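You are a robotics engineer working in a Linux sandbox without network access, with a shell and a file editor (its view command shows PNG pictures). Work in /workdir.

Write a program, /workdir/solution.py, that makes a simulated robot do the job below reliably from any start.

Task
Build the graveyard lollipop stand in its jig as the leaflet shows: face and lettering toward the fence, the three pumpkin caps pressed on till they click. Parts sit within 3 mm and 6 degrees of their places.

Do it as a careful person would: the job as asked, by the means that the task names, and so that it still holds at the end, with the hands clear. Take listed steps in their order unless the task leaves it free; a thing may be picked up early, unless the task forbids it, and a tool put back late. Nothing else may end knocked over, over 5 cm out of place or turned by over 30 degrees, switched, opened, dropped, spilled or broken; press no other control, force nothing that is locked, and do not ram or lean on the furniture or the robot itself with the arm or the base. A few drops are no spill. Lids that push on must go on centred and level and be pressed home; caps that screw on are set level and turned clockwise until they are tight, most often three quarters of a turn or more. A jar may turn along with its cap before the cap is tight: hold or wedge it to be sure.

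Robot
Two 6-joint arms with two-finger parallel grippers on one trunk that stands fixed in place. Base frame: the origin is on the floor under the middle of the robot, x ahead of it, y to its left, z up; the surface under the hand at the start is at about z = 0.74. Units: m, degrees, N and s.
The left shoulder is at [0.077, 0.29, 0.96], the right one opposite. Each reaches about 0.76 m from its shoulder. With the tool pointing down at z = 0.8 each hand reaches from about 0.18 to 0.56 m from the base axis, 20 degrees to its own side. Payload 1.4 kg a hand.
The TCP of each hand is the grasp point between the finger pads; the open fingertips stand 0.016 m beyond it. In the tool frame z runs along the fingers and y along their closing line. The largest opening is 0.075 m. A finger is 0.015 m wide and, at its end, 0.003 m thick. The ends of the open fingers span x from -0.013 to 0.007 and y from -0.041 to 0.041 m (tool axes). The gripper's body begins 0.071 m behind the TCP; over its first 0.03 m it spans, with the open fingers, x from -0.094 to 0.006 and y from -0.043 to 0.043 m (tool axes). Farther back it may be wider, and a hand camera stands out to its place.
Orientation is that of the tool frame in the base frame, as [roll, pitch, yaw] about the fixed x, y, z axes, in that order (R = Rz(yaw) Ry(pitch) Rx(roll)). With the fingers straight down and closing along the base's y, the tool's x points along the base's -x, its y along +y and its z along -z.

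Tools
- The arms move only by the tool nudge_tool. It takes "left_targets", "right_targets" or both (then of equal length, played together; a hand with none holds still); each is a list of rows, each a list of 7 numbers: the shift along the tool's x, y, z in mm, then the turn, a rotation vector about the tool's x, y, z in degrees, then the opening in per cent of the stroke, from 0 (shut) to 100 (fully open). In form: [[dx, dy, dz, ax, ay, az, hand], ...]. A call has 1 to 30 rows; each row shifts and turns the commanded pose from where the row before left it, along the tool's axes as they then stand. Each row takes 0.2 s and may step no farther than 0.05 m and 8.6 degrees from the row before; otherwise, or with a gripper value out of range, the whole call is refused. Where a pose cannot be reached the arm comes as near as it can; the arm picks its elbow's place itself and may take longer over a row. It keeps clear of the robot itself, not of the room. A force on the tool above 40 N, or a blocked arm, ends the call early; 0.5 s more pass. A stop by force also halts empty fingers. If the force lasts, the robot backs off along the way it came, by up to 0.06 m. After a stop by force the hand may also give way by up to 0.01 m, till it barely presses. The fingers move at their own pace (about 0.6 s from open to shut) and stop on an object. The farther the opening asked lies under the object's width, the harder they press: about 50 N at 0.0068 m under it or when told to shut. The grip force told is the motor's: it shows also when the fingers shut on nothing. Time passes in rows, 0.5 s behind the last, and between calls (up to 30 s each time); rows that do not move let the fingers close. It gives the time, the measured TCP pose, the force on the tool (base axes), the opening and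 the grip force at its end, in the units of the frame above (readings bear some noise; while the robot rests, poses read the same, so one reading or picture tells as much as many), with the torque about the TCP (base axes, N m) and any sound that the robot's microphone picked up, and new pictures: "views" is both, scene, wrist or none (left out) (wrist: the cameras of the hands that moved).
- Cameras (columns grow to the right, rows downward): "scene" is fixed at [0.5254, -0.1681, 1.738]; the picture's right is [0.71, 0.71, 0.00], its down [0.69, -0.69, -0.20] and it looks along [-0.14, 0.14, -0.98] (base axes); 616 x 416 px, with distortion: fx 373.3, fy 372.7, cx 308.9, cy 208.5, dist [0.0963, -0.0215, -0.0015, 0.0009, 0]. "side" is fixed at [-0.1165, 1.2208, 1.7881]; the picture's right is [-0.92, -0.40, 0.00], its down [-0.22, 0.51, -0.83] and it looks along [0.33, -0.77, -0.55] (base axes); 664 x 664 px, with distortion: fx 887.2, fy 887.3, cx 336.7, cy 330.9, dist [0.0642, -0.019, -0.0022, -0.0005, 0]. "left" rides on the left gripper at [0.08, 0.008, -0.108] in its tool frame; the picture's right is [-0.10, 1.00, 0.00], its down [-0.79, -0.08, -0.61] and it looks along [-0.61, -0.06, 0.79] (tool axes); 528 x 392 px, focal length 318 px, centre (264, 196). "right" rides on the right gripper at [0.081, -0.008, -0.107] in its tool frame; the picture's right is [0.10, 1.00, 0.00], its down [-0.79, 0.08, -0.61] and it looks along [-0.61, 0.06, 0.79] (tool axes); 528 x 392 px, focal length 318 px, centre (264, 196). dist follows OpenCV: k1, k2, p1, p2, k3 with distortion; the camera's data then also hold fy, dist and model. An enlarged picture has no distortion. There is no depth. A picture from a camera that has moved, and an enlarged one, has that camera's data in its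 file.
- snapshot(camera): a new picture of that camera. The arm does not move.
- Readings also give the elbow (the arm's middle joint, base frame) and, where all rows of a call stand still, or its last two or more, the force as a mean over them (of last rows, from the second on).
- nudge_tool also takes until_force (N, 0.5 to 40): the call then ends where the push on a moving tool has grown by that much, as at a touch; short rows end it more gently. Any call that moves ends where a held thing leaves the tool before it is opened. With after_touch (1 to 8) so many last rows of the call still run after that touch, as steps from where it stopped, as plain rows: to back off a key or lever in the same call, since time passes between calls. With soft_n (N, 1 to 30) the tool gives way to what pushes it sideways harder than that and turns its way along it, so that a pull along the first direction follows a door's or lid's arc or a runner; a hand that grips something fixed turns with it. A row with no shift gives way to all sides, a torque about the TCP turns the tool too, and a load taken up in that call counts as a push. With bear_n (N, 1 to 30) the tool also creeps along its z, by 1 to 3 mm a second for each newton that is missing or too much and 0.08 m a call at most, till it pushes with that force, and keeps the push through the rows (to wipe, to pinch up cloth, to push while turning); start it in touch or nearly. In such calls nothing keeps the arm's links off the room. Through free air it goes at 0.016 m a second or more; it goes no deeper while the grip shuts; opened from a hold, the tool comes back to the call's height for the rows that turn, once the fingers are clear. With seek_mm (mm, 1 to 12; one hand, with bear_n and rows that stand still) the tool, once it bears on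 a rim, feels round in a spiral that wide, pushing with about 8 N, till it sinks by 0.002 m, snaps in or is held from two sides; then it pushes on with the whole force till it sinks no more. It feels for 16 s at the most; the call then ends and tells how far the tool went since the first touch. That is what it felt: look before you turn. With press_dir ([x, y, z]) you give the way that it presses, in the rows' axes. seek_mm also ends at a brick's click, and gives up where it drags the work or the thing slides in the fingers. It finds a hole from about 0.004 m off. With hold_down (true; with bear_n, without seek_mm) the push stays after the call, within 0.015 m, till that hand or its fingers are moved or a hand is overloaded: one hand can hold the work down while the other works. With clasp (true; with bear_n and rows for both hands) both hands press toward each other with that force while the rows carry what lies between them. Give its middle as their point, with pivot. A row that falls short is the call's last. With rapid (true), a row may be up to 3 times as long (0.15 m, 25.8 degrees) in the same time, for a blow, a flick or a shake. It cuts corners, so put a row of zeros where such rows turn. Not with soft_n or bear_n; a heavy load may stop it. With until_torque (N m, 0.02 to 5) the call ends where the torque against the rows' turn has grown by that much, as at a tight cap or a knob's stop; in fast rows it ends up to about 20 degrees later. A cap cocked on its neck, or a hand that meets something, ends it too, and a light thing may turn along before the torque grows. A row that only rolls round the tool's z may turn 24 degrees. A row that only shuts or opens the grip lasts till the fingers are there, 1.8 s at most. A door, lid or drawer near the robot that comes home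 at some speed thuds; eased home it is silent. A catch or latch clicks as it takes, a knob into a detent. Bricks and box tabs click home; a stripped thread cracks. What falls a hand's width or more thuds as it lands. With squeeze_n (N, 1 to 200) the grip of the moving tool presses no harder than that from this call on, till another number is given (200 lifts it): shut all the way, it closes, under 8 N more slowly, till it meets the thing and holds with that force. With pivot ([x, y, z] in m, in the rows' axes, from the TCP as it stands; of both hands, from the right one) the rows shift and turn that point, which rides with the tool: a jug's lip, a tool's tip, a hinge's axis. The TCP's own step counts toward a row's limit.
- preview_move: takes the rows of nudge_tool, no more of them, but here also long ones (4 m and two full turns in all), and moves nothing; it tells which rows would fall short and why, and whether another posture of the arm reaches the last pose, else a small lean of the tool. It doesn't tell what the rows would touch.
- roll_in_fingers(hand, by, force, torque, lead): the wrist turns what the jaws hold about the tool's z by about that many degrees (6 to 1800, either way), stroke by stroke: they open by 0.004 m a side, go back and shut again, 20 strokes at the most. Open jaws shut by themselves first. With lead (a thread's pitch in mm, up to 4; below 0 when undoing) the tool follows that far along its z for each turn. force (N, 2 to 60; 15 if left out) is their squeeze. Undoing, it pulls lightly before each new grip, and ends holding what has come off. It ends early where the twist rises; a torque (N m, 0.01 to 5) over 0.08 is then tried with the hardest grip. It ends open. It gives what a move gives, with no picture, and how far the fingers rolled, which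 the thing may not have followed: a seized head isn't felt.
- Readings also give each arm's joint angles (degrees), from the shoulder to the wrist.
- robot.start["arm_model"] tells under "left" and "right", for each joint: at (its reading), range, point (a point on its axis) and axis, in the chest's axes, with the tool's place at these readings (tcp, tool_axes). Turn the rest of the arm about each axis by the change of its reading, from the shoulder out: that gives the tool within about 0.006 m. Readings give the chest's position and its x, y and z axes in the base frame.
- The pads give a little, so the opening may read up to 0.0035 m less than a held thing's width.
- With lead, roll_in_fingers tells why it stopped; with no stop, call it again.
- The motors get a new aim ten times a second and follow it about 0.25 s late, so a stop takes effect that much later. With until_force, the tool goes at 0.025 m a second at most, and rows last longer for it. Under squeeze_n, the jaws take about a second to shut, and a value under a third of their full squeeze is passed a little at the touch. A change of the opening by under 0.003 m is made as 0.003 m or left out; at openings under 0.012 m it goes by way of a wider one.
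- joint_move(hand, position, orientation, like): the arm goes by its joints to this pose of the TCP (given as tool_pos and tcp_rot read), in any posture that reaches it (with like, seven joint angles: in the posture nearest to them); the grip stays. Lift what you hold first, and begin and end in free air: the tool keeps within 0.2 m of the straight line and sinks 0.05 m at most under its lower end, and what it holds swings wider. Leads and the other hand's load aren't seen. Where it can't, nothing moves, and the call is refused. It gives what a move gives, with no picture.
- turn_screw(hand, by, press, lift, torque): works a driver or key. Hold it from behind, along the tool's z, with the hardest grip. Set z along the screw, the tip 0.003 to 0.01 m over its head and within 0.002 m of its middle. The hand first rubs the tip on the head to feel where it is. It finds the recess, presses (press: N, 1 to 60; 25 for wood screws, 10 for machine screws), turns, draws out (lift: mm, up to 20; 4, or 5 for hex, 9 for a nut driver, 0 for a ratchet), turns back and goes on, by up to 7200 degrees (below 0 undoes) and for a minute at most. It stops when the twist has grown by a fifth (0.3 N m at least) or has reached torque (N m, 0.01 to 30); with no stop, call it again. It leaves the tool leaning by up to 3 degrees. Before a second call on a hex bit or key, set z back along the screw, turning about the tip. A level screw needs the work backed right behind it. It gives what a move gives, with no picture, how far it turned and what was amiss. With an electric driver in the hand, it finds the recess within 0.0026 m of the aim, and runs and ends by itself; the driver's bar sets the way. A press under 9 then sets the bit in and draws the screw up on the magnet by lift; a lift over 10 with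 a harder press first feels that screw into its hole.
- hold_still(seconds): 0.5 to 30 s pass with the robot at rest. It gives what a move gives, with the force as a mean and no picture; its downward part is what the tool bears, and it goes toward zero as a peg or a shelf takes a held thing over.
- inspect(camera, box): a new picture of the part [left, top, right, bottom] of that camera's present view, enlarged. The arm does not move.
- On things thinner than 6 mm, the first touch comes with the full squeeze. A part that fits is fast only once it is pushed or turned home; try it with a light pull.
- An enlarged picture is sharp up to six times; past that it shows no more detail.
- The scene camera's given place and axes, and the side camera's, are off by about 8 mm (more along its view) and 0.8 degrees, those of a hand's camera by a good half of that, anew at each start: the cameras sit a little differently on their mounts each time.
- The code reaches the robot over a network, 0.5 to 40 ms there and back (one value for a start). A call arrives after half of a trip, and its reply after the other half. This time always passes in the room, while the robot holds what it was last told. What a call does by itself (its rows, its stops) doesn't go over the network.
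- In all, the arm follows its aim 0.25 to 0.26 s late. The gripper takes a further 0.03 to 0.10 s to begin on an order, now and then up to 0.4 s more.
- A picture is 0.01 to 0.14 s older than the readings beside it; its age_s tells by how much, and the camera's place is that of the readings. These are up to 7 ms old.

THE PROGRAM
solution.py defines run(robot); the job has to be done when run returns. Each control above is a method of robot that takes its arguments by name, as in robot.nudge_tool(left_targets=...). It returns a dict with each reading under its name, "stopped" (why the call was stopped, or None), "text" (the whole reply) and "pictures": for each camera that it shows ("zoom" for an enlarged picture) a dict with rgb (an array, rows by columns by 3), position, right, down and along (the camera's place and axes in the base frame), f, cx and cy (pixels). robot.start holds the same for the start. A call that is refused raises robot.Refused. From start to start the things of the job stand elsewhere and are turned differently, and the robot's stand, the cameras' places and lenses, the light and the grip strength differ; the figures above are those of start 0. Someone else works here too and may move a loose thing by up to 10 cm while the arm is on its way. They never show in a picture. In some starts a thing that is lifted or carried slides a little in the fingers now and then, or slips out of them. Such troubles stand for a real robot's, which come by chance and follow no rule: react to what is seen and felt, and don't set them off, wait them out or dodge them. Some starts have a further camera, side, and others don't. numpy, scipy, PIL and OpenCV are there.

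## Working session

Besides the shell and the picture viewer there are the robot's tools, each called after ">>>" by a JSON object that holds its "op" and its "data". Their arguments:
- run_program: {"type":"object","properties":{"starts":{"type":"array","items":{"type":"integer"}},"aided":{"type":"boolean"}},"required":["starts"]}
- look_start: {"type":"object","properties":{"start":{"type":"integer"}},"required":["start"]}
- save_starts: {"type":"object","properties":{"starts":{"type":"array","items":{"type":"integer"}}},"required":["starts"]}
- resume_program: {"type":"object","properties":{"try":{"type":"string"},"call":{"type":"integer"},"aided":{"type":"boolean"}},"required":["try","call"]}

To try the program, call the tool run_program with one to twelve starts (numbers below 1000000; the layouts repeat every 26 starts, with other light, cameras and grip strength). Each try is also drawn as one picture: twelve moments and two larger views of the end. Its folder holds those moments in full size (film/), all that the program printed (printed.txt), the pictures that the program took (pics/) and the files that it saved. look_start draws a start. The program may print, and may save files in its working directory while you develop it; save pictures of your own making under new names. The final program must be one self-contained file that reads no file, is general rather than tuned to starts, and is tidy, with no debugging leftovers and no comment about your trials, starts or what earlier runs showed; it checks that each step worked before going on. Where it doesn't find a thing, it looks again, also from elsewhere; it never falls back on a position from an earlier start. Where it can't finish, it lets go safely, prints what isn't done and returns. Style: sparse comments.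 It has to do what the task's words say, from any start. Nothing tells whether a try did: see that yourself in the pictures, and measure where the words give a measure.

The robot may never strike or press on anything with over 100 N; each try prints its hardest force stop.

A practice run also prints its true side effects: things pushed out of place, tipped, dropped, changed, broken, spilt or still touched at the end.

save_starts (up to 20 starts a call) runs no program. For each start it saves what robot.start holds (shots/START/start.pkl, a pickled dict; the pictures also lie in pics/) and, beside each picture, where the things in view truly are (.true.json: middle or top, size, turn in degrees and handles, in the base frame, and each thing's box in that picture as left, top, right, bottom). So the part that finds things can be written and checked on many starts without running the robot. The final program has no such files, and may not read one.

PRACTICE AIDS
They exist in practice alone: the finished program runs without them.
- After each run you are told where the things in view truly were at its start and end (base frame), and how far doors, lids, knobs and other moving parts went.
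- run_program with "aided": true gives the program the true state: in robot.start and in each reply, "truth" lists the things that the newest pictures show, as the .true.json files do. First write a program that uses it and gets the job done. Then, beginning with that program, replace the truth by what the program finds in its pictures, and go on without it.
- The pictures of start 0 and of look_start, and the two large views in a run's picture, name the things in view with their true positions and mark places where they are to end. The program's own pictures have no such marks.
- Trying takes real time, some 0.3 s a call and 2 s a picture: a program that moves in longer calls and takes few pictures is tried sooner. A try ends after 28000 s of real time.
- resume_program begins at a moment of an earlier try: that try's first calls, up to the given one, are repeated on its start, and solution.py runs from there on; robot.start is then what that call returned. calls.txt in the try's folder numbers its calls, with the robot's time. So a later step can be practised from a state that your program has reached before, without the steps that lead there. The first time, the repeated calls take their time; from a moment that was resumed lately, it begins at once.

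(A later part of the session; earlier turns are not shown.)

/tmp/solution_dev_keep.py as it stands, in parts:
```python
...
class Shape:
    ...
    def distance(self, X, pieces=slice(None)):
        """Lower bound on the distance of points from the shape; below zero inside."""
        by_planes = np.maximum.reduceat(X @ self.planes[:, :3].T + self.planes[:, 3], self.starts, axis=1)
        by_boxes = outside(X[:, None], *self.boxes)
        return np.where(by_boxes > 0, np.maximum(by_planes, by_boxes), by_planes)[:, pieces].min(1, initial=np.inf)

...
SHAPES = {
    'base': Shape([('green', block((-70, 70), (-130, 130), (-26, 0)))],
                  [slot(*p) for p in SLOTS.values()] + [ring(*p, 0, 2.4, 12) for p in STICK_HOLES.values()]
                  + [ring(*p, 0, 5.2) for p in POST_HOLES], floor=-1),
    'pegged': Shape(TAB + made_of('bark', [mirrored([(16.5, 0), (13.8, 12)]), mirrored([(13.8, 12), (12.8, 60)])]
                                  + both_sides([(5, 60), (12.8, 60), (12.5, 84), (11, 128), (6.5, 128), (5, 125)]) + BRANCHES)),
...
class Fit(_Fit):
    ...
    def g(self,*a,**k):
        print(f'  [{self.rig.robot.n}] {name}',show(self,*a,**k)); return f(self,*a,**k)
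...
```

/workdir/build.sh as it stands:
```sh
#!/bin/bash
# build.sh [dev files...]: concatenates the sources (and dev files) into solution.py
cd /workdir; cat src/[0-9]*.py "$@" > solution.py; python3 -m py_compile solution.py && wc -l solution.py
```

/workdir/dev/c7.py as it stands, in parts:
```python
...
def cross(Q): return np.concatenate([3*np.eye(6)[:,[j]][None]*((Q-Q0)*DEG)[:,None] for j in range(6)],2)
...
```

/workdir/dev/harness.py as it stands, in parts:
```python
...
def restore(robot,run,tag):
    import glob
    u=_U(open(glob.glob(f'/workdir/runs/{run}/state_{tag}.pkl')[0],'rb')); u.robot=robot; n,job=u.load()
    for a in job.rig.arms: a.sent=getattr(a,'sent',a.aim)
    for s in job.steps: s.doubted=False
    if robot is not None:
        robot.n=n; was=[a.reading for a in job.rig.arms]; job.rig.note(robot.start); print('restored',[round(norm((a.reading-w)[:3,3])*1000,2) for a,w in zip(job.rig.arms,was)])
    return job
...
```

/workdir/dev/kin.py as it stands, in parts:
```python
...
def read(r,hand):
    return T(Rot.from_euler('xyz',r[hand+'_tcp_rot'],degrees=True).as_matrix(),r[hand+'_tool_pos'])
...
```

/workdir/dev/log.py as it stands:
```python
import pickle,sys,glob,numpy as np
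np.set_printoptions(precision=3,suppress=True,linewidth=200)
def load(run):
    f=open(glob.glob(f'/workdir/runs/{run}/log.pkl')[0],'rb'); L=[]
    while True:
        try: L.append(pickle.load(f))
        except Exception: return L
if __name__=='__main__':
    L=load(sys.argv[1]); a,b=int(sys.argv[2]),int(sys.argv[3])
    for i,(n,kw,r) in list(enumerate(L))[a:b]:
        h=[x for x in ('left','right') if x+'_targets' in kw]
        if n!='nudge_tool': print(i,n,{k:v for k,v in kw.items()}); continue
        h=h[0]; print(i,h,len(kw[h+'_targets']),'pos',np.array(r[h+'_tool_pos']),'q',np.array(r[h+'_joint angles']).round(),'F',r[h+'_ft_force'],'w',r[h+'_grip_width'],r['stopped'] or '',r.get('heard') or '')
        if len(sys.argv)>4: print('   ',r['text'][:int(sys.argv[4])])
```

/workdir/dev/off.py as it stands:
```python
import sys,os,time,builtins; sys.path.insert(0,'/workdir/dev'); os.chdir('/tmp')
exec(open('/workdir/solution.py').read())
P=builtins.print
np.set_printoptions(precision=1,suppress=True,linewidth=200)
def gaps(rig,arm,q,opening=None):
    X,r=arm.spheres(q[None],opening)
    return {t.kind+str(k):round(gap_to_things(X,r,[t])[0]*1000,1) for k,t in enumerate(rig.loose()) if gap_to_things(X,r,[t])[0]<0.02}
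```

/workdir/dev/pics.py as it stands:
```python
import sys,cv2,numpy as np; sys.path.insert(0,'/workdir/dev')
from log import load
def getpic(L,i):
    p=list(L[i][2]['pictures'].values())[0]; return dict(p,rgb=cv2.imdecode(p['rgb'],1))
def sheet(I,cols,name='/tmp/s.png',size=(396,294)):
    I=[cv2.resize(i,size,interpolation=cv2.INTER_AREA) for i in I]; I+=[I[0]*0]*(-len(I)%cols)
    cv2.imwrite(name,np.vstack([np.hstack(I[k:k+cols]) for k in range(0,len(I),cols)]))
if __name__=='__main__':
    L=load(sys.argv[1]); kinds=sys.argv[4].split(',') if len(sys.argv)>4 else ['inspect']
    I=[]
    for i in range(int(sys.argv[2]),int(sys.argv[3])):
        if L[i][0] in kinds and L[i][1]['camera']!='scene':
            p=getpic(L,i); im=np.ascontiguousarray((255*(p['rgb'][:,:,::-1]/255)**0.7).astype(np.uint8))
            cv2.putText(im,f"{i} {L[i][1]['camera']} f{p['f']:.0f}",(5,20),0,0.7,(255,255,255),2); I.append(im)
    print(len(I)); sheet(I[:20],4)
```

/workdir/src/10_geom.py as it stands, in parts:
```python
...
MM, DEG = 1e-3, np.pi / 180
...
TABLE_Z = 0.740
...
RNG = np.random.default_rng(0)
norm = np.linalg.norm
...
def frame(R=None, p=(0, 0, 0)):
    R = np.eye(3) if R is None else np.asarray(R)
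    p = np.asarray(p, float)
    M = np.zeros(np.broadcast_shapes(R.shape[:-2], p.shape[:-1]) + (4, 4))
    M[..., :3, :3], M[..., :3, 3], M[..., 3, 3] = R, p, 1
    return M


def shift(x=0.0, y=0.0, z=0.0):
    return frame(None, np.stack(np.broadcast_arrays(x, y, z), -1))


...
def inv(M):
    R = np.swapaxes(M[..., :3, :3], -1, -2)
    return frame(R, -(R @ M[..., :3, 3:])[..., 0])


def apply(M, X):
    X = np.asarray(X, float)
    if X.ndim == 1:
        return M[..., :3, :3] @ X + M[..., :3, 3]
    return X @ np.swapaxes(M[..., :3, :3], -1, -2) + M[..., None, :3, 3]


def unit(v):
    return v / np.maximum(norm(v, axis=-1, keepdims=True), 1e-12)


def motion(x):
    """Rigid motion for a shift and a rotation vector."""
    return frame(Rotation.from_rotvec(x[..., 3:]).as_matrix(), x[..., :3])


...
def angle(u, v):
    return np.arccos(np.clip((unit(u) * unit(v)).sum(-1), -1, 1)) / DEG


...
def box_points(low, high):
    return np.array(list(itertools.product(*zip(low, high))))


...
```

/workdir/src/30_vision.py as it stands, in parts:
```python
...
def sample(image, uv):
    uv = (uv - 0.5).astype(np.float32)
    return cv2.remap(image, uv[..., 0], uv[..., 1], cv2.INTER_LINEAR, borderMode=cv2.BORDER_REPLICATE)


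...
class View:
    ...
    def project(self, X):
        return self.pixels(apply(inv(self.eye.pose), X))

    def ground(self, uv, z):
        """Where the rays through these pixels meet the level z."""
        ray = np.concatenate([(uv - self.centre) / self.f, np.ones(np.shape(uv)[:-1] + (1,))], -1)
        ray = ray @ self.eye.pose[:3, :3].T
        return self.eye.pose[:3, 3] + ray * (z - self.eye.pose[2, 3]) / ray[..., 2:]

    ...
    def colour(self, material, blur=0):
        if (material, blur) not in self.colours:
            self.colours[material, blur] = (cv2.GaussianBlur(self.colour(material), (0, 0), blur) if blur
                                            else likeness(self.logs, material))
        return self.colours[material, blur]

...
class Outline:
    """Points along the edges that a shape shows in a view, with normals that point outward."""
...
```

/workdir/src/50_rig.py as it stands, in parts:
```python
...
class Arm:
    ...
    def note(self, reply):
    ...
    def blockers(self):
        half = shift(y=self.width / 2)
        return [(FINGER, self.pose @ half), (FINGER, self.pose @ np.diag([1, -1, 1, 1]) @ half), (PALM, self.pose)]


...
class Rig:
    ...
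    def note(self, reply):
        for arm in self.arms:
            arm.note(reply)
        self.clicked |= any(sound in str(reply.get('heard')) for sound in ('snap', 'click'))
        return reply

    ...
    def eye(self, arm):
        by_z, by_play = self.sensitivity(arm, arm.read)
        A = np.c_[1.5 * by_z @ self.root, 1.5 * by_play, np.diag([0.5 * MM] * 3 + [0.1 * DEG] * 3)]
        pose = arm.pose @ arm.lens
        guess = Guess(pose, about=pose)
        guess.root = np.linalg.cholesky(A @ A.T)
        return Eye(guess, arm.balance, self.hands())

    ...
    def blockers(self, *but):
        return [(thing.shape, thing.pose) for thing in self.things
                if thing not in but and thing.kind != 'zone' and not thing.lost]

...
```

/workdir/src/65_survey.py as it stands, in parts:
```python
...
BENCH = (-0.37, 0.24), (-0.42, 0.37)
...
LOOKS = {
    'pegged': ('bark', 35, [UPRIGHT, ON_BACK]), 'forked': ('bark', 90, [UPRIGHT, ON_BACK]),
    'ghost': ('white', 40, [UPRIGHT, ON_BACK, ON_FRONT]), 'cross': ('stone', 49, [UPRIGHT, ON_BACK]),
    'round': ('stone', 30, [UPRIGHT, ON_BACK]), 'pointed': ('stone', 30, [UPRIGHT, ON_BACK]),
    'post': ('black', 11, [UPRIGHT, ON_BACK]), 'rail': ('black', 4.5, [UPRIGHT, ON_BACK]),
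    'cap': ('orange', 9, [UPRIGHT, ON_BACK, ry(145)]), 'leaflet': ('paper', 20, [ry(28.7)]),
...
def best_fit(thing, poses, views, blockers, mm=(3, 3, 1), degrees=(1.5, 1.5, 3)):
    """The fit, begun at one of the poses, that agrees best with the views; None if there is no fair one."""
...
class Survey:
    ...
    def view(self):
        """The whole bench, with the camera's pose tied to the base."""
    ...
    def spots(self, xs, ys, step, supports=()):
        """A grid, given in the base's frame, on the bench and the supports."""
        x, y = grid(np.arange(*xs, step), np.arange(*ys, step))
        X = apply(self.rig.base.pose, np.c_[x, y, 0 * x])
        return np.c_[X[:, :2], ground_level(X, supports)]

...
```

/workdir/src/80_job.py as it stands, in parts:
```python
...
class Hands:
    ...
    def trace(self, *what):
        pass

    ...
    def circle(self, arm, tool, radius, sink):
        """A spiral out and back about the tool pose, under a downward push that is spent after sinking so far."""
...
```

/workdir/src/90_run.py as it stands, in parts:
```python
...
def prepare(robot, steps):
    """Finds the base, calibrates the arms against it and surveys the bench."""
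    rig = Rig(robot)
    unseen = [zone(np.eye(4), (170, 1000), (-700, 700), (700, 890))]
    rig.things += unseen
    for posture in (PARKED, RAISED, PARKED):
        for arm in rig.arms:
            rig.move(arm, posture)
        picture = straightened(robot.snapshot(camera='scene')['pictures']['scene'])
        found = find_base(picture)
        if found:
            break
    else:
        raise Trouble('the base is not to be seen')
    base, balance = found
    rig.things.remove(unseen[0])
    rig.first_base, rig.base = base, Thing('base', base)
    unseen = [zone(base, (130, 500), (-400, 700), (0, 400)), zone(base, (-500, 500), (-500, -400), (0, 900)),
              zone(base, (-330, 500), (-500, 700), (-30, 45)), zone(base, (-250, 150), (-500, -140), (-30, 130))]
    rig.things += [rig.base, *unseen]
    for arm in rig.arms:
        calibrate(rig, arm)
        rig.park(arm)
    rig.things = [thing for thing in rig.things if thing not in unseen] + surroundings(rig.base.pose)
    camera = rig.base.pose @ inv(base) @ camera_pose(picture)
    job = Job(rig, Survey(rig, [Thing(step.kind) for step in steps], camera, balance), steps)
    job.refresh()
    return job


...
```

```bash
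cd /workdir && ./build.sh dev/trace.py dev/harness.py && cat > /tmp/mkdrops.py <<'EOF'
exec(open('/workdir/dev/rep.py').read())
import pickle,re
D=[]
for s in (0,5,8,12,3,13):
    run=f'035_start{s}'; L=load(run)
    S=[i for i,(n,kw,r) in enumerate(L) if n=='snapshot' and kw['camera']=='scene']
    def grab(i):
        j=i+1
        while L[j][0]=='inspect' and L[j][1]['camera']=='scene': j+=1
        k=i
        while 'left_tool_pos' not in L[k][2]: k-=1
        return L[k][2],L[i:j]
    for m in re.finditer(r'checkpoint slip(\d+) call (\d+)',open(f'/workdir/runs/{run}/trace.txt').read()):
        k,n=int(m[1]),int(m[2])
        a=[i for i in S if i<n][-1]; b=[i for i in S if i>n][0]
        D.append((run,k,grab(a),grab(b),grab(S[1])))
        P(run,k,a,b)
pickle.dump(D,open('/workdir/dev/drops.pkl','wb'))
EOF
python3 /tmp/mkdrops.py | wc -l; ls -la dev/drops.pkl
```

```text
2819 solution.py
26
-rw-r--r-- 1 agent agent 35729141 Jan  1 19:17 dev/drops.pkl
```

```bash
cd /workdir && cat > dev/drops.py <<'EOF'
exec(open('/workdir/dev/rep.py').read())
import pickle
D=pickle.load(open('/workdir/dev/drops.pkl','rb'))
class Fake:
    n=0
    def __init__(s,L): s.L=L; s.i=0
    def snapshot(s,**k): s.i=0; return {'pictures':{'scene':getpic(s.L,0)}}
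    def inspect(s,**k):
        s.i=min(s.i+1,len(s.L)-1); return {'pictures':{'zoom':getpic(s.L,s.i)}}
def replay(job,g):
    job.rig.note(g[0]); job.rig.robot=Fake(g[1]); return job.survey.view()
def case(i):
    run,k,a,b,c=D[i]; job=restore(None,run,f'slip{k}')
    va=replay(job,a); vb=replay(job,b)
    return job,job.steps[k],va,vb
def bgr(v): return np.ascontiguousarray((255*(v.raw[:,:,::-1]/255)**0.75).astype(np.uint8))
EOF
cat > /tmp/d1.py <<'EOF'
exec(open('/workdir/dev/drops.py').read())
I=[]
for i in range(len(D)):
    job,step,va,vb=case(i)
    d=vb.centre-va.centre
    A=cv2.warpAffine(va.logs,np.c_[np.eye(2),d],tuple(vb.size),flags=cv2.INTER_LINEAR,borderMode=cv2.BORDER_REPLICATE)
    diff=cv2.GaussianBlur(norm(cv2.GaussianBlur(vb.logs-A,(0,0),1.5),axis=2),(0,0),1)
    im=bgr(vb); m=(diff>0.22).astype(np.uint8); 
    cs,_=cv2.findContours(m,cv2.RETR_LIST,cv2.CHAIN_APPROX_NONE); cv2.drawContours(im,cs,-1,(255,0,255),1)
    cv2.putText(im,f'{i} {D[i][0][4:]} {step.kind}',(20,50),0,1.5,(255,255,255),3)
    cv2.imwrite(f'/tmp/drop{i}.jpg',im); I.append(im)
    if i==0: P(im.shape,np.percentile(diff,[50,90,97]))
sheet(I[:6],3,size=(620,620))
EOF
python3 /tmp/d1.py
```

```text
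(1053, 1089, 3) [0.009 0.033 0.105]
```

View /tmp/s.png

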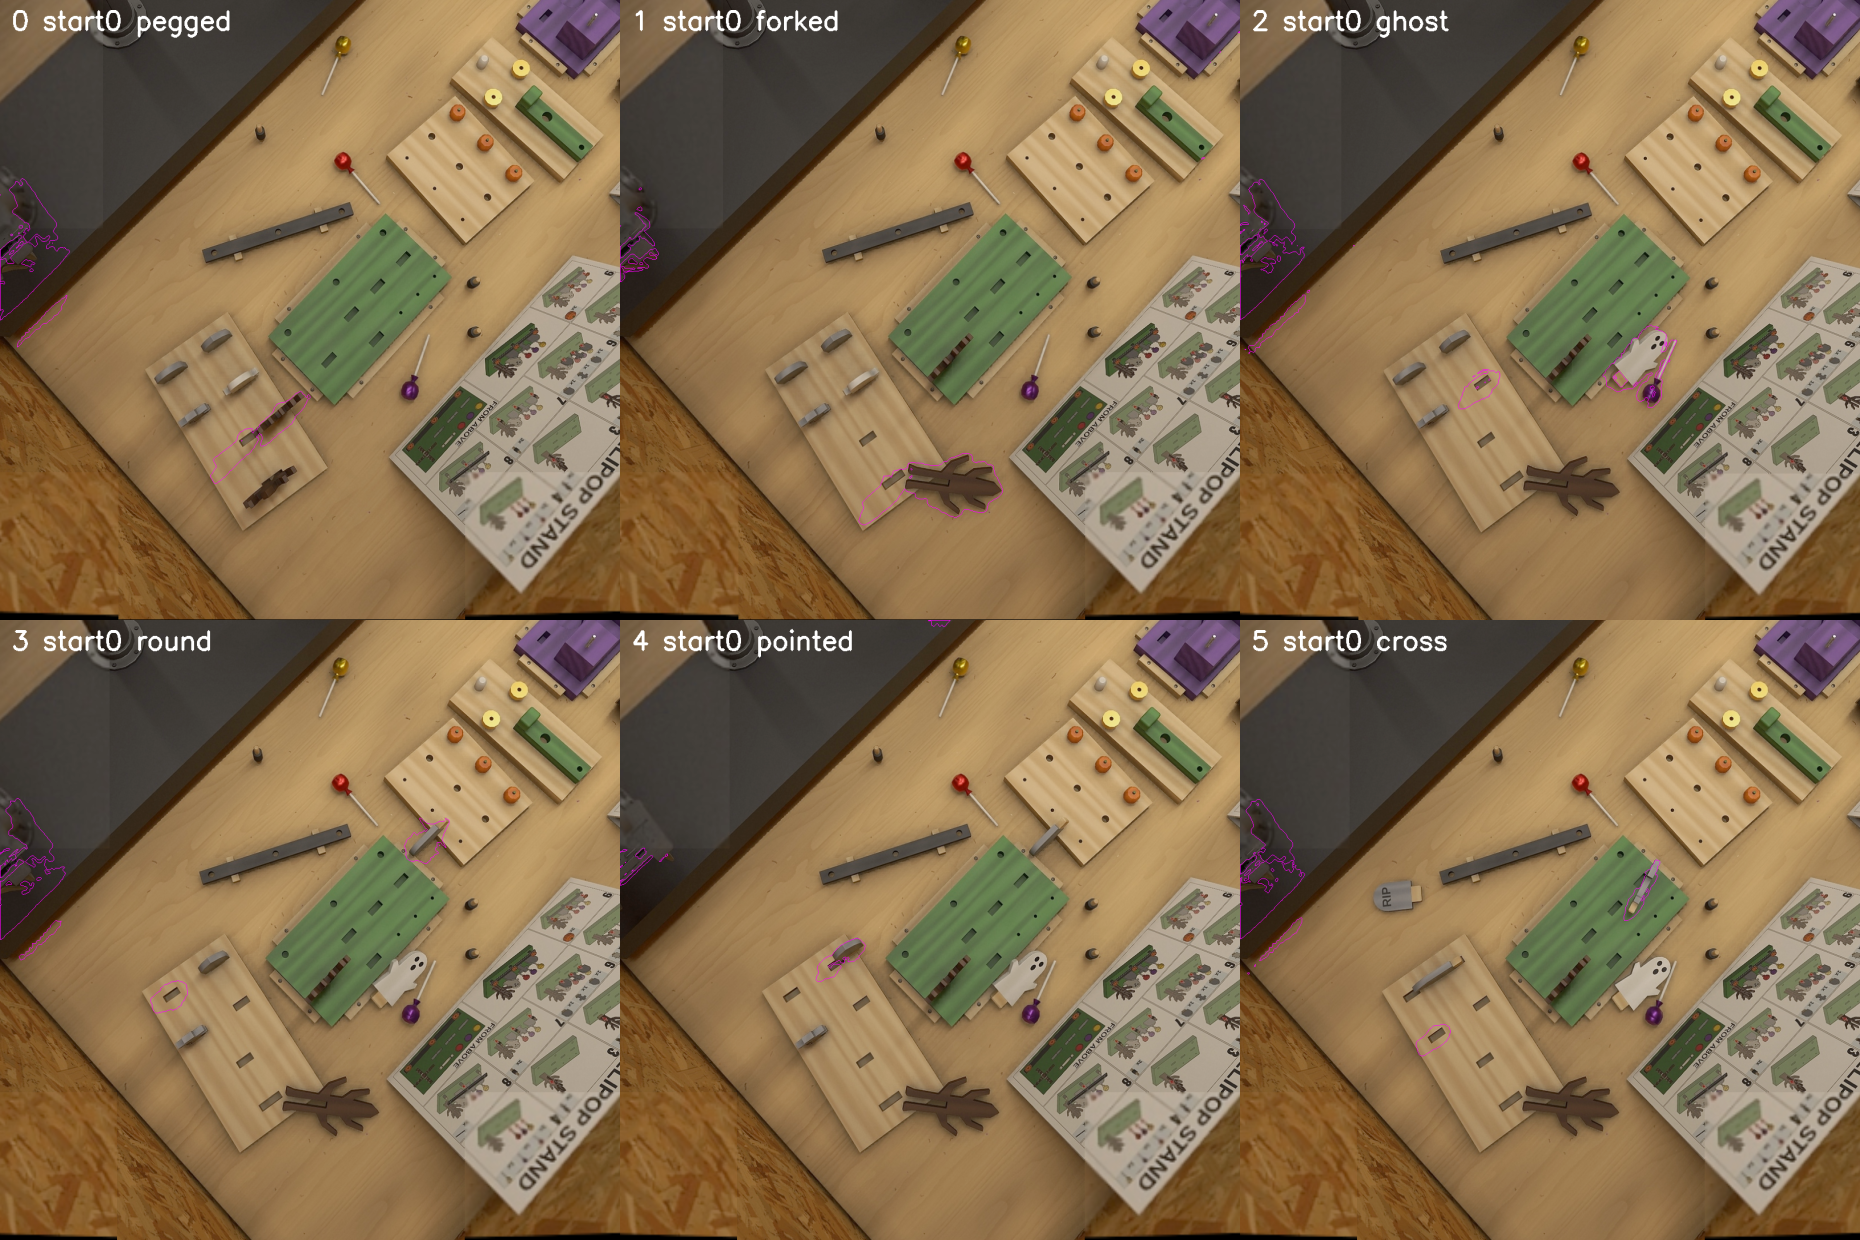

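```bash
cd /workdir && cat > /tmp/d2.py <<'EOF'
exec(open('/workdir/dev/drops.py').read())
I=[]
for i in range(len(D)):
    job,step,va,vb=case(i)
    d=vb.centre-va.centre
    A=cv2.warpAffine(va.logs,np.c_[np.eye(2),d],tuple(vb.size),flags=cv2.INTER_LINEAR,borderMode=cv2.BORDER_REPLICATE)
    diff=norm(cv2.GaussianBlur(vb.logs-A,(0,0),1.5),axis=2)
    m=(diff>0.2)*vb.colour(LOOKS[step.kind][0])
    uv=vb.project(job.survey.spots(*BENCH,0.02)); ok=np.zeros(m.shape,np.uint8); cv2.fillConvexPoly(ok,cv2.convexHull(uv.astype(np.int32)),1)
    m=cv2.GaussianBlur((m*ok).astype(np.float32),(0,0),12); y,x=np.unravel_index(m.argmax(),m.shape)
    im=cv2.warpAffine(bgr(vb),np.array([[1.15,0,130-1.15*x],[0,1.15,130-1.15*y]]),(260,260),flags=cv2.INTER_CUBIC)
    at=apply(inv(job.rig.base.pose),vb.ground(np.array([x,y],float),0.76))
    cv2.putText(im,f'{i} {step.kind} {(at[:2]*1000).round()}',(3,15),0,0.5,(255,255,255),1); I.append(im)
sheet(I,7,size=(260,260))
EOF
python3 /tmp/d2.py
```

```text
(no output)
```

View /tmp/s.png

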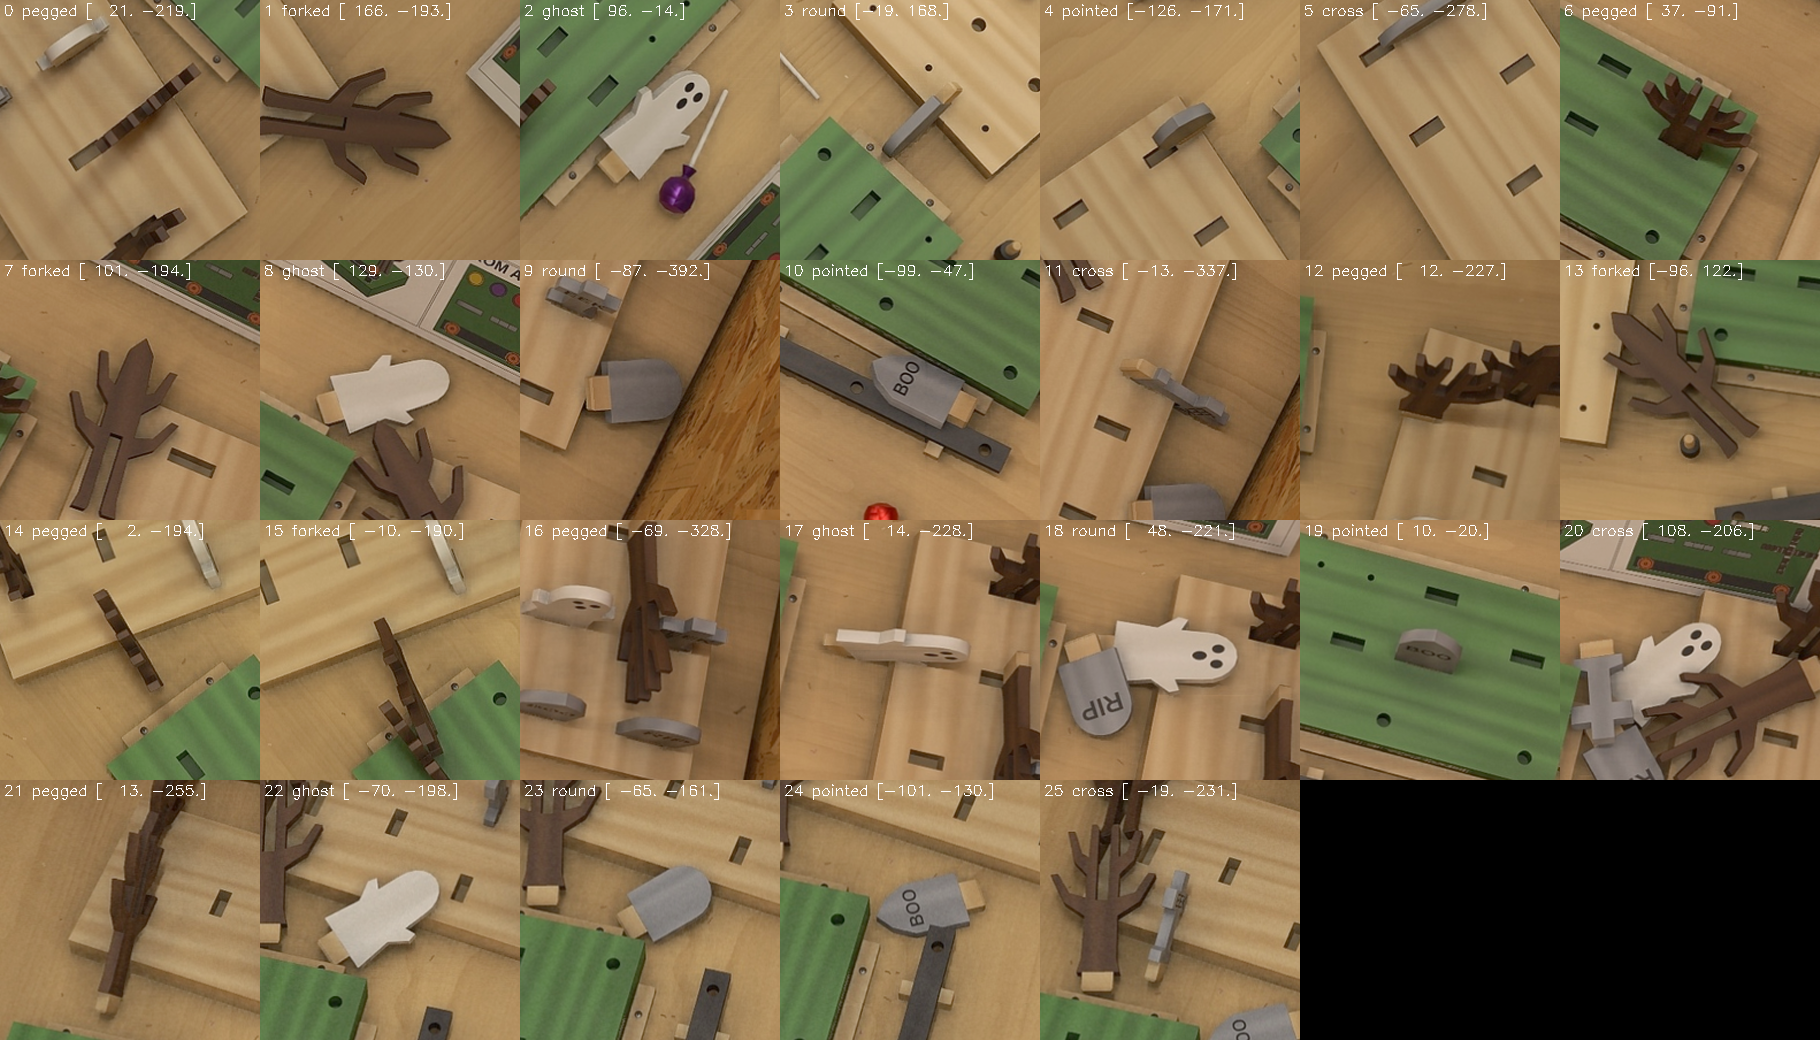

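```bash
cd /workdir && sed -n 1,22p src/10_geom.py && sed -n 84,146p src/10_geom.py && sed -n 171,180p src/50_rig.py && sed -n 230,260p src/50_rig.py && cat dev/trace.py
```

```text
"""Builds the graveyard lollipop stand.

The base in its jig serves to calibrate the arms and cameras. Each part is
found by fitting its shape to picture edges, picked with a planned grip (passed
between the hands where it has to be turned over), lined up over its place with
both hand cameras, and pushed home.
"""
import contextlib
import functools
import itertools
import re

import cv2
import numpy as np
from scipy.sparse.csgraph import dijkstra
from scipy.spatial import ConvexHull, cKDTree
from scipy.spatial.transform import Rotation

MM, DEG = 1e-3, np.pi / 180
UP = np.array([0.0, 0.0, 1.0])
TABLE_Z = 0.740
BASE_Z = 0.768
    return v / np.maximum(norm(v, axis=-1, keepdims=True), 1e-12)


def motion(x):
    """Rigid motion for a shift and a rotation vector."""
    return frame(Rotation.from_rotvec(x[..., 3:]).as_matrix(), x[..., :3])


def twist(M):
    return np.concatenate([M[..., :3, 3], Rotation.from_matrix(M[..., :3, :3]).as_rotvec()], -1)


def angle(u, v):
    return np.arccos(np.clip((unit(u) * unit(v)).sum(-1), -1, 1)) / DEG


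def heading(M):
    return np.arctan2(M[1, 0], M[0, 0]) / DEG


def swing(u, v):
    """The smallest rotation that takes direction u to v."""
    return motion(np.r_[0, 0, 0, unit(np.cross(u, v)) * angle(u, v) * DEG])


def between(A, B, n):
    """n poses on the straight way from A to B, the last being B."""
    return A @ motion(np.arange(1, n + 1)[:, None] / n * twist(inv(A) @ B))


def adjoint(M):
    R = M[:3, :3]
    return np.block([[R, np.cross(M[:3, 3], R.T).T], [np.zeros((3, 3)), R]])


def grid(*axes):
    return [a.ravel() for a in np.meshgrid(*axes, indexing='ij')]


def box_points(low, high):
    return np.array(list(itertools.product(*zip(low, high))))


class Guess:
    """An uncertain pose: about @ motion(root @ z) @ inv(about) @ pose, z being unit noise."""

    def __init__(self, pose, mm=0.0, degrees=0.0, about=None):
        self.pose = pose
        self.about = frame(None, pose[:3, 3]) if about is None else about
        self.root = np.diag(np.r_[np.broadcast_to(mm, 3) * MM, np.broadcast_to(degrees, 3) * DEG])

    def at(self, z):
        return self.about @ motion(z @ self.root.T) @ inv(self.about) @ self.pose

    def gain(self):
        return adjoint(self.about) @ self.root

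    def narrowed(self, z, cov):
        new = Guess(self.at(z), about=self.about)
        new.root = self.root @ np.linalg.cholesky(cov + 1e-12 * np.eye(6))
        return new

    def spread(self, point):
    def other(self, arm):
        return self.arms[arm is self.arms[0]]

    def loose(self, *but):
        """The things whose place is known and that no hand holds."""
        held = [arm.held for arm in self.arms]
        return [thing for thing in self.things if not thing.lost and thing not in (*but, *held)]

    # Calibration

    def hands(self):
        return [blocker for arm in self.arms for blocker in arm.blockers()]

    def blockers(self, *but):
        return [(thing.shape, thing.pose) for thing in self.things
                if thing not in but and thing.kind != 'zone' and not thing.lost]

    def wait(self, seconds=0.5):
        self.note(self.robot.hold_still(seconds=seconds))

    def look(self, arm):
        self.wait()
        return View(self.robot.snapshot(camera=arm.hand)['pictures'][arm.hand], self.eye(arm))

    def enlarge(self, camera, view, X):
        """An enlarged picture of the part of a view that shows the points X, or None."""
        uv = view.project(X)
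        if not view.shows(uv, 0).any():
            return None
        uv = np.clip(uv, 0, view.size)
        most = min(4.0, 4500 * norm(X.mean(0) - view.eye.pose[:3, 3]) / view.f)
        size = view.size * max(((uv.max(0) - uv.min(0) + 16) / view.size).max(), 1 / most)
        if size[0] > 0.8 * view.size[0]:
            return None
        corner = np.clip((uv.max(0) + uv.min(0) - size) / 2, 0, view.size - size)
        box = [int(v) for v in (*corner, *(corner + size))]
        return View(self.robot.inspect(camera=camera, box=box)['pictures']['zoom'], view.eye)

    # Motion

    def clearance(self, arm, q, opening=None, things=None, apart=0.012):
import builtins as _b, pickle as _pk, time as _tm
_log=open('trace.txt','w'); _said=[0]
def print(*a,**k):
    _b.print(*a,file=_log,flush=True)
    t=str(a[0])
    if not t.startswith(' ') and (_said[0]<8 or t[:5] in ('calls','Trace','Not d','The s') or 'Error' in t): _said[0]+=1; _b.print(*a)
def mmdeg(M): return twist(M)*np.repeat([1000,57.3],3)
_Fit=Fit; _nfit=[0]; _quiet=[0]
def overlay(view,shape,pose,blockers):
    im=np.ascontiguousarray((255*(view.raw[:,:,::-1]/255)**0.7).astype(np.uint8))
    o=Outline(shape,pose,view,blockers,200)
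    for uv,k in zip(o.uv,o.kind): cv2.circle(im,(int((uv[0]-.5)*16),int((uv[1]-.5)*16)),10,[(255,255,0),(255,0,255),(0,255,255)][k],-1,cv2.LINE_AA,4)
    return cv2.resize(im,(528,392))
class Fit(_Fit):
    def __init__(s,shape,guess,views,blockers=(),start=None):
        _Fit.__init__(s,shape,guess,views,blockers,start)
        if _quiet[0]: return
        _nfit[0]+=1
        kind=[k for k,v in SHAPES.items() if v is shape]+['?']
        if kind[0]!='base' or s.points and (s.support<0.7 or s.points<150):
            print(f'      fit {_nfit[0]} {kind[0]} sup {s.support:.2f}/{s.weakest:.2f} n {s.points} z {s.z.round(1)} sd {s.guess.spread(s.pose[:3,3])*1000:.2f}')
            if s.support>0.45 and kind[0]!='base':
              with open('edges.pkl','ab') as f:
                for v in views:
                    pose=v.eye.pose@inv(s.eyes[v.eye])@s.pose; o=Outline(shape,pose,v,blockers,300)
                    if len(o) and v.f>600:
                        off,st=o.match(12); L=inv(pose)@v.eye.pose; ray=np.c_[(o.uv+off[:,None]*o.normal-v.centre)/v.f,np.ones(len(o))]@L[:3,:3].T
                        inn=sample(v.logs,(o.uv+(off-5*np.where(o.kind==MARK,-1,1))[:,None]*o.normal)[None])[0]
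                        _pk.dump((kind[0],_nfit[0],o.X,o.kind,o.material,L[:3,3],unit(ray),st,inn,s.guess.spread(s.pose[:3,3])),f)
            I=[overlay(v,shape,v.eye.pose@inv(s.eyes[v.eye])@s.pose,blockers) for v in views[-6:]]
            I+=[I[0]*0]*(len(I)%2)
            cv2.imwrite(f'fit_{_nfit[0]:03d}_{kind[0]}.jpg',np.hstack([np.vstack(I[k:k+2]) for k in range(0,len(I),2)]),[cv2.IMWRITE_JPEG_QUALITY,80])
def _trace(self,tag,a,pose,goal,arm):
    if tag=='result': M=inv(goal)@pose; print(f'    result {a*1000:.1f}',(M[:3,3]*1000).round(1),f'lean {M[0,2]*57.3:.1f} {M[1,2]*57.3:.1f} yaw {heading(M):.0f}'); return
    print(f'    {tag}',np.round(np.array(a)*(1 if tag=='push' else 1000),1),mmdeg(inv(goal)@pose).round(1) if tag!='push' else (arm.pose[:3,3]*1000).round(1),'F',arm.force,'w',round(arm.width*1000,1),'CLICK' if self.rig.clicked else '')
Hands.trace=_trace
Survey.trace=lambda s,p,f: print('    find',p.kind,f and (round(f.merit,2),(apply(inv(s.rig.base.pose)@f.pose,anchor(p.kind))*1000).round(),round(angle(f.pose[:3,2],UP))))
def _wrap(cls,name,show):
    f=getattr(cls,name)
    def g(self,*a,**k):
        print(f'  [{self.rig.robot.n}] {name}',show(self,*a,**k)); return f(self,*a,**k)
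    setattr(cls,name,g)
def _desc(pose,g): return f"tilt {angle((pose@g)[:3,2],-UP):.0f} at {(apply(g,[0,0,0.007])*1000).round()}"
_wrap(Hands,'pick',lambda s,part,g,*a:f'{g.arm.hand} {part.kind} w{g.width*1000:.0f} play {g.play*1000:.0f} '+_desc(part.pose,g.pose))
_wrap(Hands,'hand_over',lambda s,g,p:f'to {g.arm.hand} w{g.width*1000:.0f} '+_desc(np.eye(4),g.pose)+f' gap {hands_gap(s.rig.other(g.arm).hold(),g)*1000:.1f}')
_wrap(Hands,'insert',lambda s,arm,st,t:f'{arm.hand} '+_desc(st.goal(s.rig.base.pose),inv(arm.grip)))
_wrap(Hands,'let_go',lambda s,arm,*o:f'{arm.hand} w {arm.width*1000:.1f} F {arm.force}')
_wrap(Hands,'examine',lambda s,p,*a:f'{p.kind} {(apply(inv(s.rig.base.pose)@p.pose,anchor(p.kind))*1000).round()} tilt {angle(p.pose[:3,2],UP):.0f}')
for _n in ('set_down','present'): _wrap(Hands,_n,lambda s,arm,p:arm.hand)
for _n in ('seek','reseat','review','recover','confirm'): _wrap(Job,_n,lambda s,*a:'')
_upd=Survey.update
def _update(s,view,wanted):
    _quiet[0]=1; _upd(s,view,wanted); _quiet[0]=0
    im=np.ascontiguousarray(view.raw[:,:,::-1])
    for t in s.rig.loose():
        if t.kind in SHAPES:
            for uv in Outline(t.shape,t.pose,view,s.rig.blockers(t),60).uv: cv2.circle(im,(int(uv[0]),int(uv[1])),1,(255,255,0),-1)
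    cv2.imwrite(f'survey_{s.rig.robot.n:04d}.jpg',im,[cv2.IMWRITE_JPEG_QUALITY,80])
    print(f'  [{s.rig.robot.n}] survey lost:',[t.kind for t in s.rig.things if t.lost])
Survey.update=_update
def _begin(s,step):
    k=s.steps.index(step); print(' STEP',k,step.kind); checkpoint(s,k)
Job.begin=_begin
_work=Job.work
def _w(s): checkpoint(s,'w'); _work(s)
Job.work=_w
```

```bash
cd /workdir && cp -r src dev/src_035 && cat > src/62_fallen.py <<'EOF'
# ------------------------------------------------------------ fallen parts

@functools.lru_cache(None)
def facets(kind, count=360):
    """Points spread evenly over a part's surface, with their normals and materials."""
    shape = SHAPES[kind]
    hulls = [ConvexHull(corners) for corners in shape.corners]
    T = np.vstack([hull.points[hull.simplices] for hull in hulls])
    normals = np.vstack([hull.equations[:, :3] for hull in hulls])
    materials = np.repeat(shape.materials, [hull.nsimplex for hull in hulls])
    area = np.cumsum(norm(np.cross(T[:, 1] - T[:, 0], T[:, 2] - T[:, 0]), axis=1))
    k = np.searchsorted(area, (np.arange(count) + 0.5) / count * area[-1])
    X = (RNG.dirichlet((1, 1, 1), count)[..., None] * T[k]).sum(1)
    outer = shape.distance(X + 0.5 * MM * normals[k]) > 0
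    return X[outer].astype(np.float32), normals[k][outer].astype(np.float32), materials[k][outer]


def silhouettes(view, solids):
    """Mask of the (shape, pose) solids in a view."""
    mask = np.zeros(view.size[::-1], np.float32)
    for shape, pose in solids:
        for corners in shape.corners:
            local = apply(inv(view.eye.pose) @ pose, corners)
            if local[:, 2].min() > 0.02:
                cv2.fillConvexPoly(mask, cv2.convexHull(view.pixels(local).astype(np.int32)), 1)
    return mask


class Evidence:
    """How far each pixel of a view speaks for or against a part; those that show other solids say nothing."""

    def __init__(self, kind, view, solids, changed=None):
        self.kind, self.view = kind, view
        free = 1 - silhouettes(view, [*solids, *view.eye.blockers])
        self.votes = {}
        for material in set(facets(kind)[2]):
            like = np.minimum(1.6 * view.colour(material), 1)
            self.votes[material] = ((like - 0.4) * free if changed is None
                                    else changed * (0.85 * like - 0.25) - 0.5 * (1 - changed) * free)

    def score(self, poses, blur):
        """The votes on the part's silhouette at each pose, blurred by so many metres."""
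        view, (X, normals, materials) = self.view, facets(self.kind)
        local = (inv(view.eye.pose) @ poses).astype(np.float32)
        uv = view.pixels(X @ local[:, :3, :3].transpose(0, 2, 1) + local[:, None, :3, 3])
        facing = np.maximum(-np.einsum('ni,nij->nj', unit(local[:, :3, 3]), local[:, :3, :3]) @ normals.T, 0)
        pixels = blur * view.f / np.median(local[:, 2, 3])
        for material, votes in self.votes.items():
            facing[:, materials == material] *= sample(cv2.GaussianBlur(votes, (0, 0), pixels), uv[:, materials == material])
        return 4 * facing.mean(1)


def tumbled_poses(kind, near, evidence, count=8):
    """The likeliest poses, however turned, of a part whose middle is near the point; and the best one's score."""
    shape = SHAPES[kind]
    middle, size = facets(kind)[0].mean(0), min(shape.radius, 0.06)
    corners = box_points(shape.low, shape.high) - middle
    poses = frame(Rotation.from_quat(RNG.standard_normal((16000, 4))).as_matrix(),
                  near + RNG.normal(0, (size / 6, size / 6, 0.015), (16000, 3)))
    families = 1, len(poses)
    for spread, kept in zip(np.geomspace(0.2, 0.02, 12), np.geomspace(400, 60, 12).astype(int)):
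        placed = poses @ shift(*-middle)
        score = np.mean([each.score(placed, spread * size / 2) for each in evidence], 0)
        lowest = (facets(kind)[0] @ placed[:, 2, :3].T + placed[:, 2, 3]).min(0) - TABLE_Z
        score -= 20 * np.maximum(-lowest, 0) + 2 * np.maximum(lowest - 0.03, 0)
        best = score.reshape(-1, families[0]).argmax(1) + families[0] * np.arange(families[1])
        best = best[np.argsort(-score[best])[:kept]]
        survivors, families = poses[best], (16, kept)
        steps = RNG.normal(0, spread, (kept, 16, 6)) * np.repeat((size / 2, 1.5), 3)
        steps[:, 0] = 0
        poses = (survivors[:, None] @ motion(steps.reshape(-1, 6)).reshape(kept, 16, 4, 4)).reshape(-1, 4, 4)
    found = []
    for pose in survivors:
        X = apply(pose, corners)
        if all(cKDTree(X).query(apply(other, corners))[0].max() > 0.004 + size / 5 or angle(pose[:3, 2], other[:3, 2]) > 40
               for other in found):
            found.append(pose)
    return [pose @ shift(*-middle) for pose in found[:count]], score.max()


EOF
./build.sh dev/trace.py dev/harness.py && cat >> dev/drops.py <<'EOF'
def changes(part,view,past):
    raw,centre,pose=past
    before=cv2.warpAffine(raw,np.c_[np.eye(2),view.centre-centre],tuple(view.size),borderMode=cv2.BORDER_REPLICATE)
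    diff=norm(cv2.GaussianBlur(np.log((view.raw+8.0)/(before+8.0)),(0,0),1.0),axis=2)
    return np.clip(diff/0.1-1,0,1).astype(np.float32)
def crop(view,shape,pose,text='',bl=(),k=1.5,n=260):
    x,y=view.project(apply(pose,shape.middle)); M=np.array([[k,0,n/2-k*x],[0,k,n/2-k*y]])
    im=cv2.warpAffine(bgr(view),M,(n,n),flags=cv2.INTER_CUBIC)
    for p in Outline(shape,pose,view,bl,200).uv:
        p=M@np.r_[p-.5,1]; cv2.circle(im,(int(p[0]*16),int(p[1]*16)),12,(255,255,0),-1,cv2.LINE_AA,4)
    cv2.putText(im,text,(3,15),0,0.5,(255,255,255),1); return im
EOF
cat > /tmp/d3.py <<'EOF'
exec(open('/workdir/dev/drops.py').read())
I=[]; R={}
for i in range(len(D)):
    job,step,va,vb=case(i); part=step.part; t=time.time()
    ch=changes(part,vb,(va.raw,va.centre,None)); S=job.survey
    solids=[(p.shape,p.pose) for p in S.parts if not p.lost]
    ev=Evidence(part.kind,vb,solids,ch)
    spots=S.spots(*BENCH,0.004)+(0,0,0.025)
    v=cv2.GaussianBlur(np.maximum(ev.votes[LOOKS[part.kind][0]],0),(0,0),12)
    near=spots[sample(v,vb.project(spots)[:,None]).argmax() if len(spots)<32000 else 0]
    poses,sc=tumbled_poses(part.kind,near,[ev]); t1=time.time()-t
    f=best_fit(part,poses,[vb],job.rig.blockers(part),(3,3,3),(6,6,6))
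    pose=f.pose if f else poses[0]; R[i]=pose
    P(i,part.kind,round(sc,2),f and round(f.merit,2),(apply(inv(job.rig.base.pose)@pose,part.shape.middle)*1000).round(),np.round(pose[2,:3]*100),round(t1,1),round(time.time()-t,1))
    I.append(crop(vb,part.shape,pose,f'{i} {sc:.2f} {f.merit if f else 0:.2f}'))
sheet(I,7,size=(260,260)); pickle.dump(R,open('/workdir/dev/drop_poses.pkl','wb'))
EOF
python3 /tmp/d3.py
```

```text
2899 solution.py
0 pegged 0.3 0.61 [  16. -227.   30.] [ -1. -91. -42.] 1.8 3.8
1 forked 0.72 0.95 [ 145. -207.    0.] [ 96. -19. -21.] 1.9 3.0
2 ghost 0.78 0.75 [ 96.  -7. -17.] [-89.  45.   6.] 1.4 2.3
3 round 0.4 None [-12. 172.  -6.] [ 85.  40. -35.] 1.6 3.0
4 pointed 0.26 None [-119. -180.   11.] [-19.  93. -32.] 1.4 2.8
5 cross 0.2 None [ -63. -284.   17.] [ 25.   4. -97.] 1.2 2.1
6 pegged 0.3 0.47 [ 27. -90.  36.] [-52.   2. -85.] 1.5 2.8
7 forked 0.49 0.85 [  67. -198.    9.] [100.  -3.  -4.] 1.4 2.8
8 ghost 0.85 0.61 [ 118. -128.   10.] [100.   4.   2.] 1.5 2.5
9 round 0.84 0.89 [ -91. -384.  -15.] [-95.  17. -25.] 1.8 2.8
10 pointed 0.59 0.54 [-98. -54.  19.] [-90. -39.  18.] 1.6 2.6
11 cross 0.49 None [ -30. -335.   -5.] [ 88.  37. -28.] 1.3 2.4
12 pegged 0.5 0.37 [  14. -269.   11.] [-53.  84. -15.] 1.4 3.0
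13 forked 0.35 0.56 [-93. 131.  16.] [ 98. -11.  19.] 1.5 3.1
14 pegged 0.31 0.43 [  -5. -218.   31.] [ -1. -96. -28.] 1.6 3.1
15 forked 0.33 0.7 [  -3. -155.   13.] [ -4. -92.  39.] 1.6 3.3
16 pegged 0.59 0.91 [ -43. -309.   21.] [-3. 96. 29.] 1.4 3.6
17 ghost 0.64 None [  12. -218.  -18.] [100.  -2.   3.] 1.5 2.3
18 round 0.81 None [  44. -237.  -14.] [-98. -20.  -7.] 1.6 2.8
19 pointed 0.27 0.7 [  2. -18.  15.] [ -1.  -1. 100.] 1.4 2.0
20 cross 0.75 None [  88. -195.   29.] [ 73.  34. -59.] 1.4 2.5
21 pegged 0.56 0.58 [  12. -350.    7.] [-3. 98. 20.] 1.4 2.9
22 ghost 0.86 0.63 [ -65. -190.   -8.] [ 85. -50.  16.] 1.5 2.8
23 round 0.51 0.51 [ -80. -159.   10.] [-92.  17.  36.] 1.6 2.4
24 pointed 0.54 0.54 [-114. -135.   -5.] [-94. -34.   3.] 1.6 2.7
25 cross 0.56 None [ -20. -212.   -5.] [96.  9. 25.] 1.9 3.0
```

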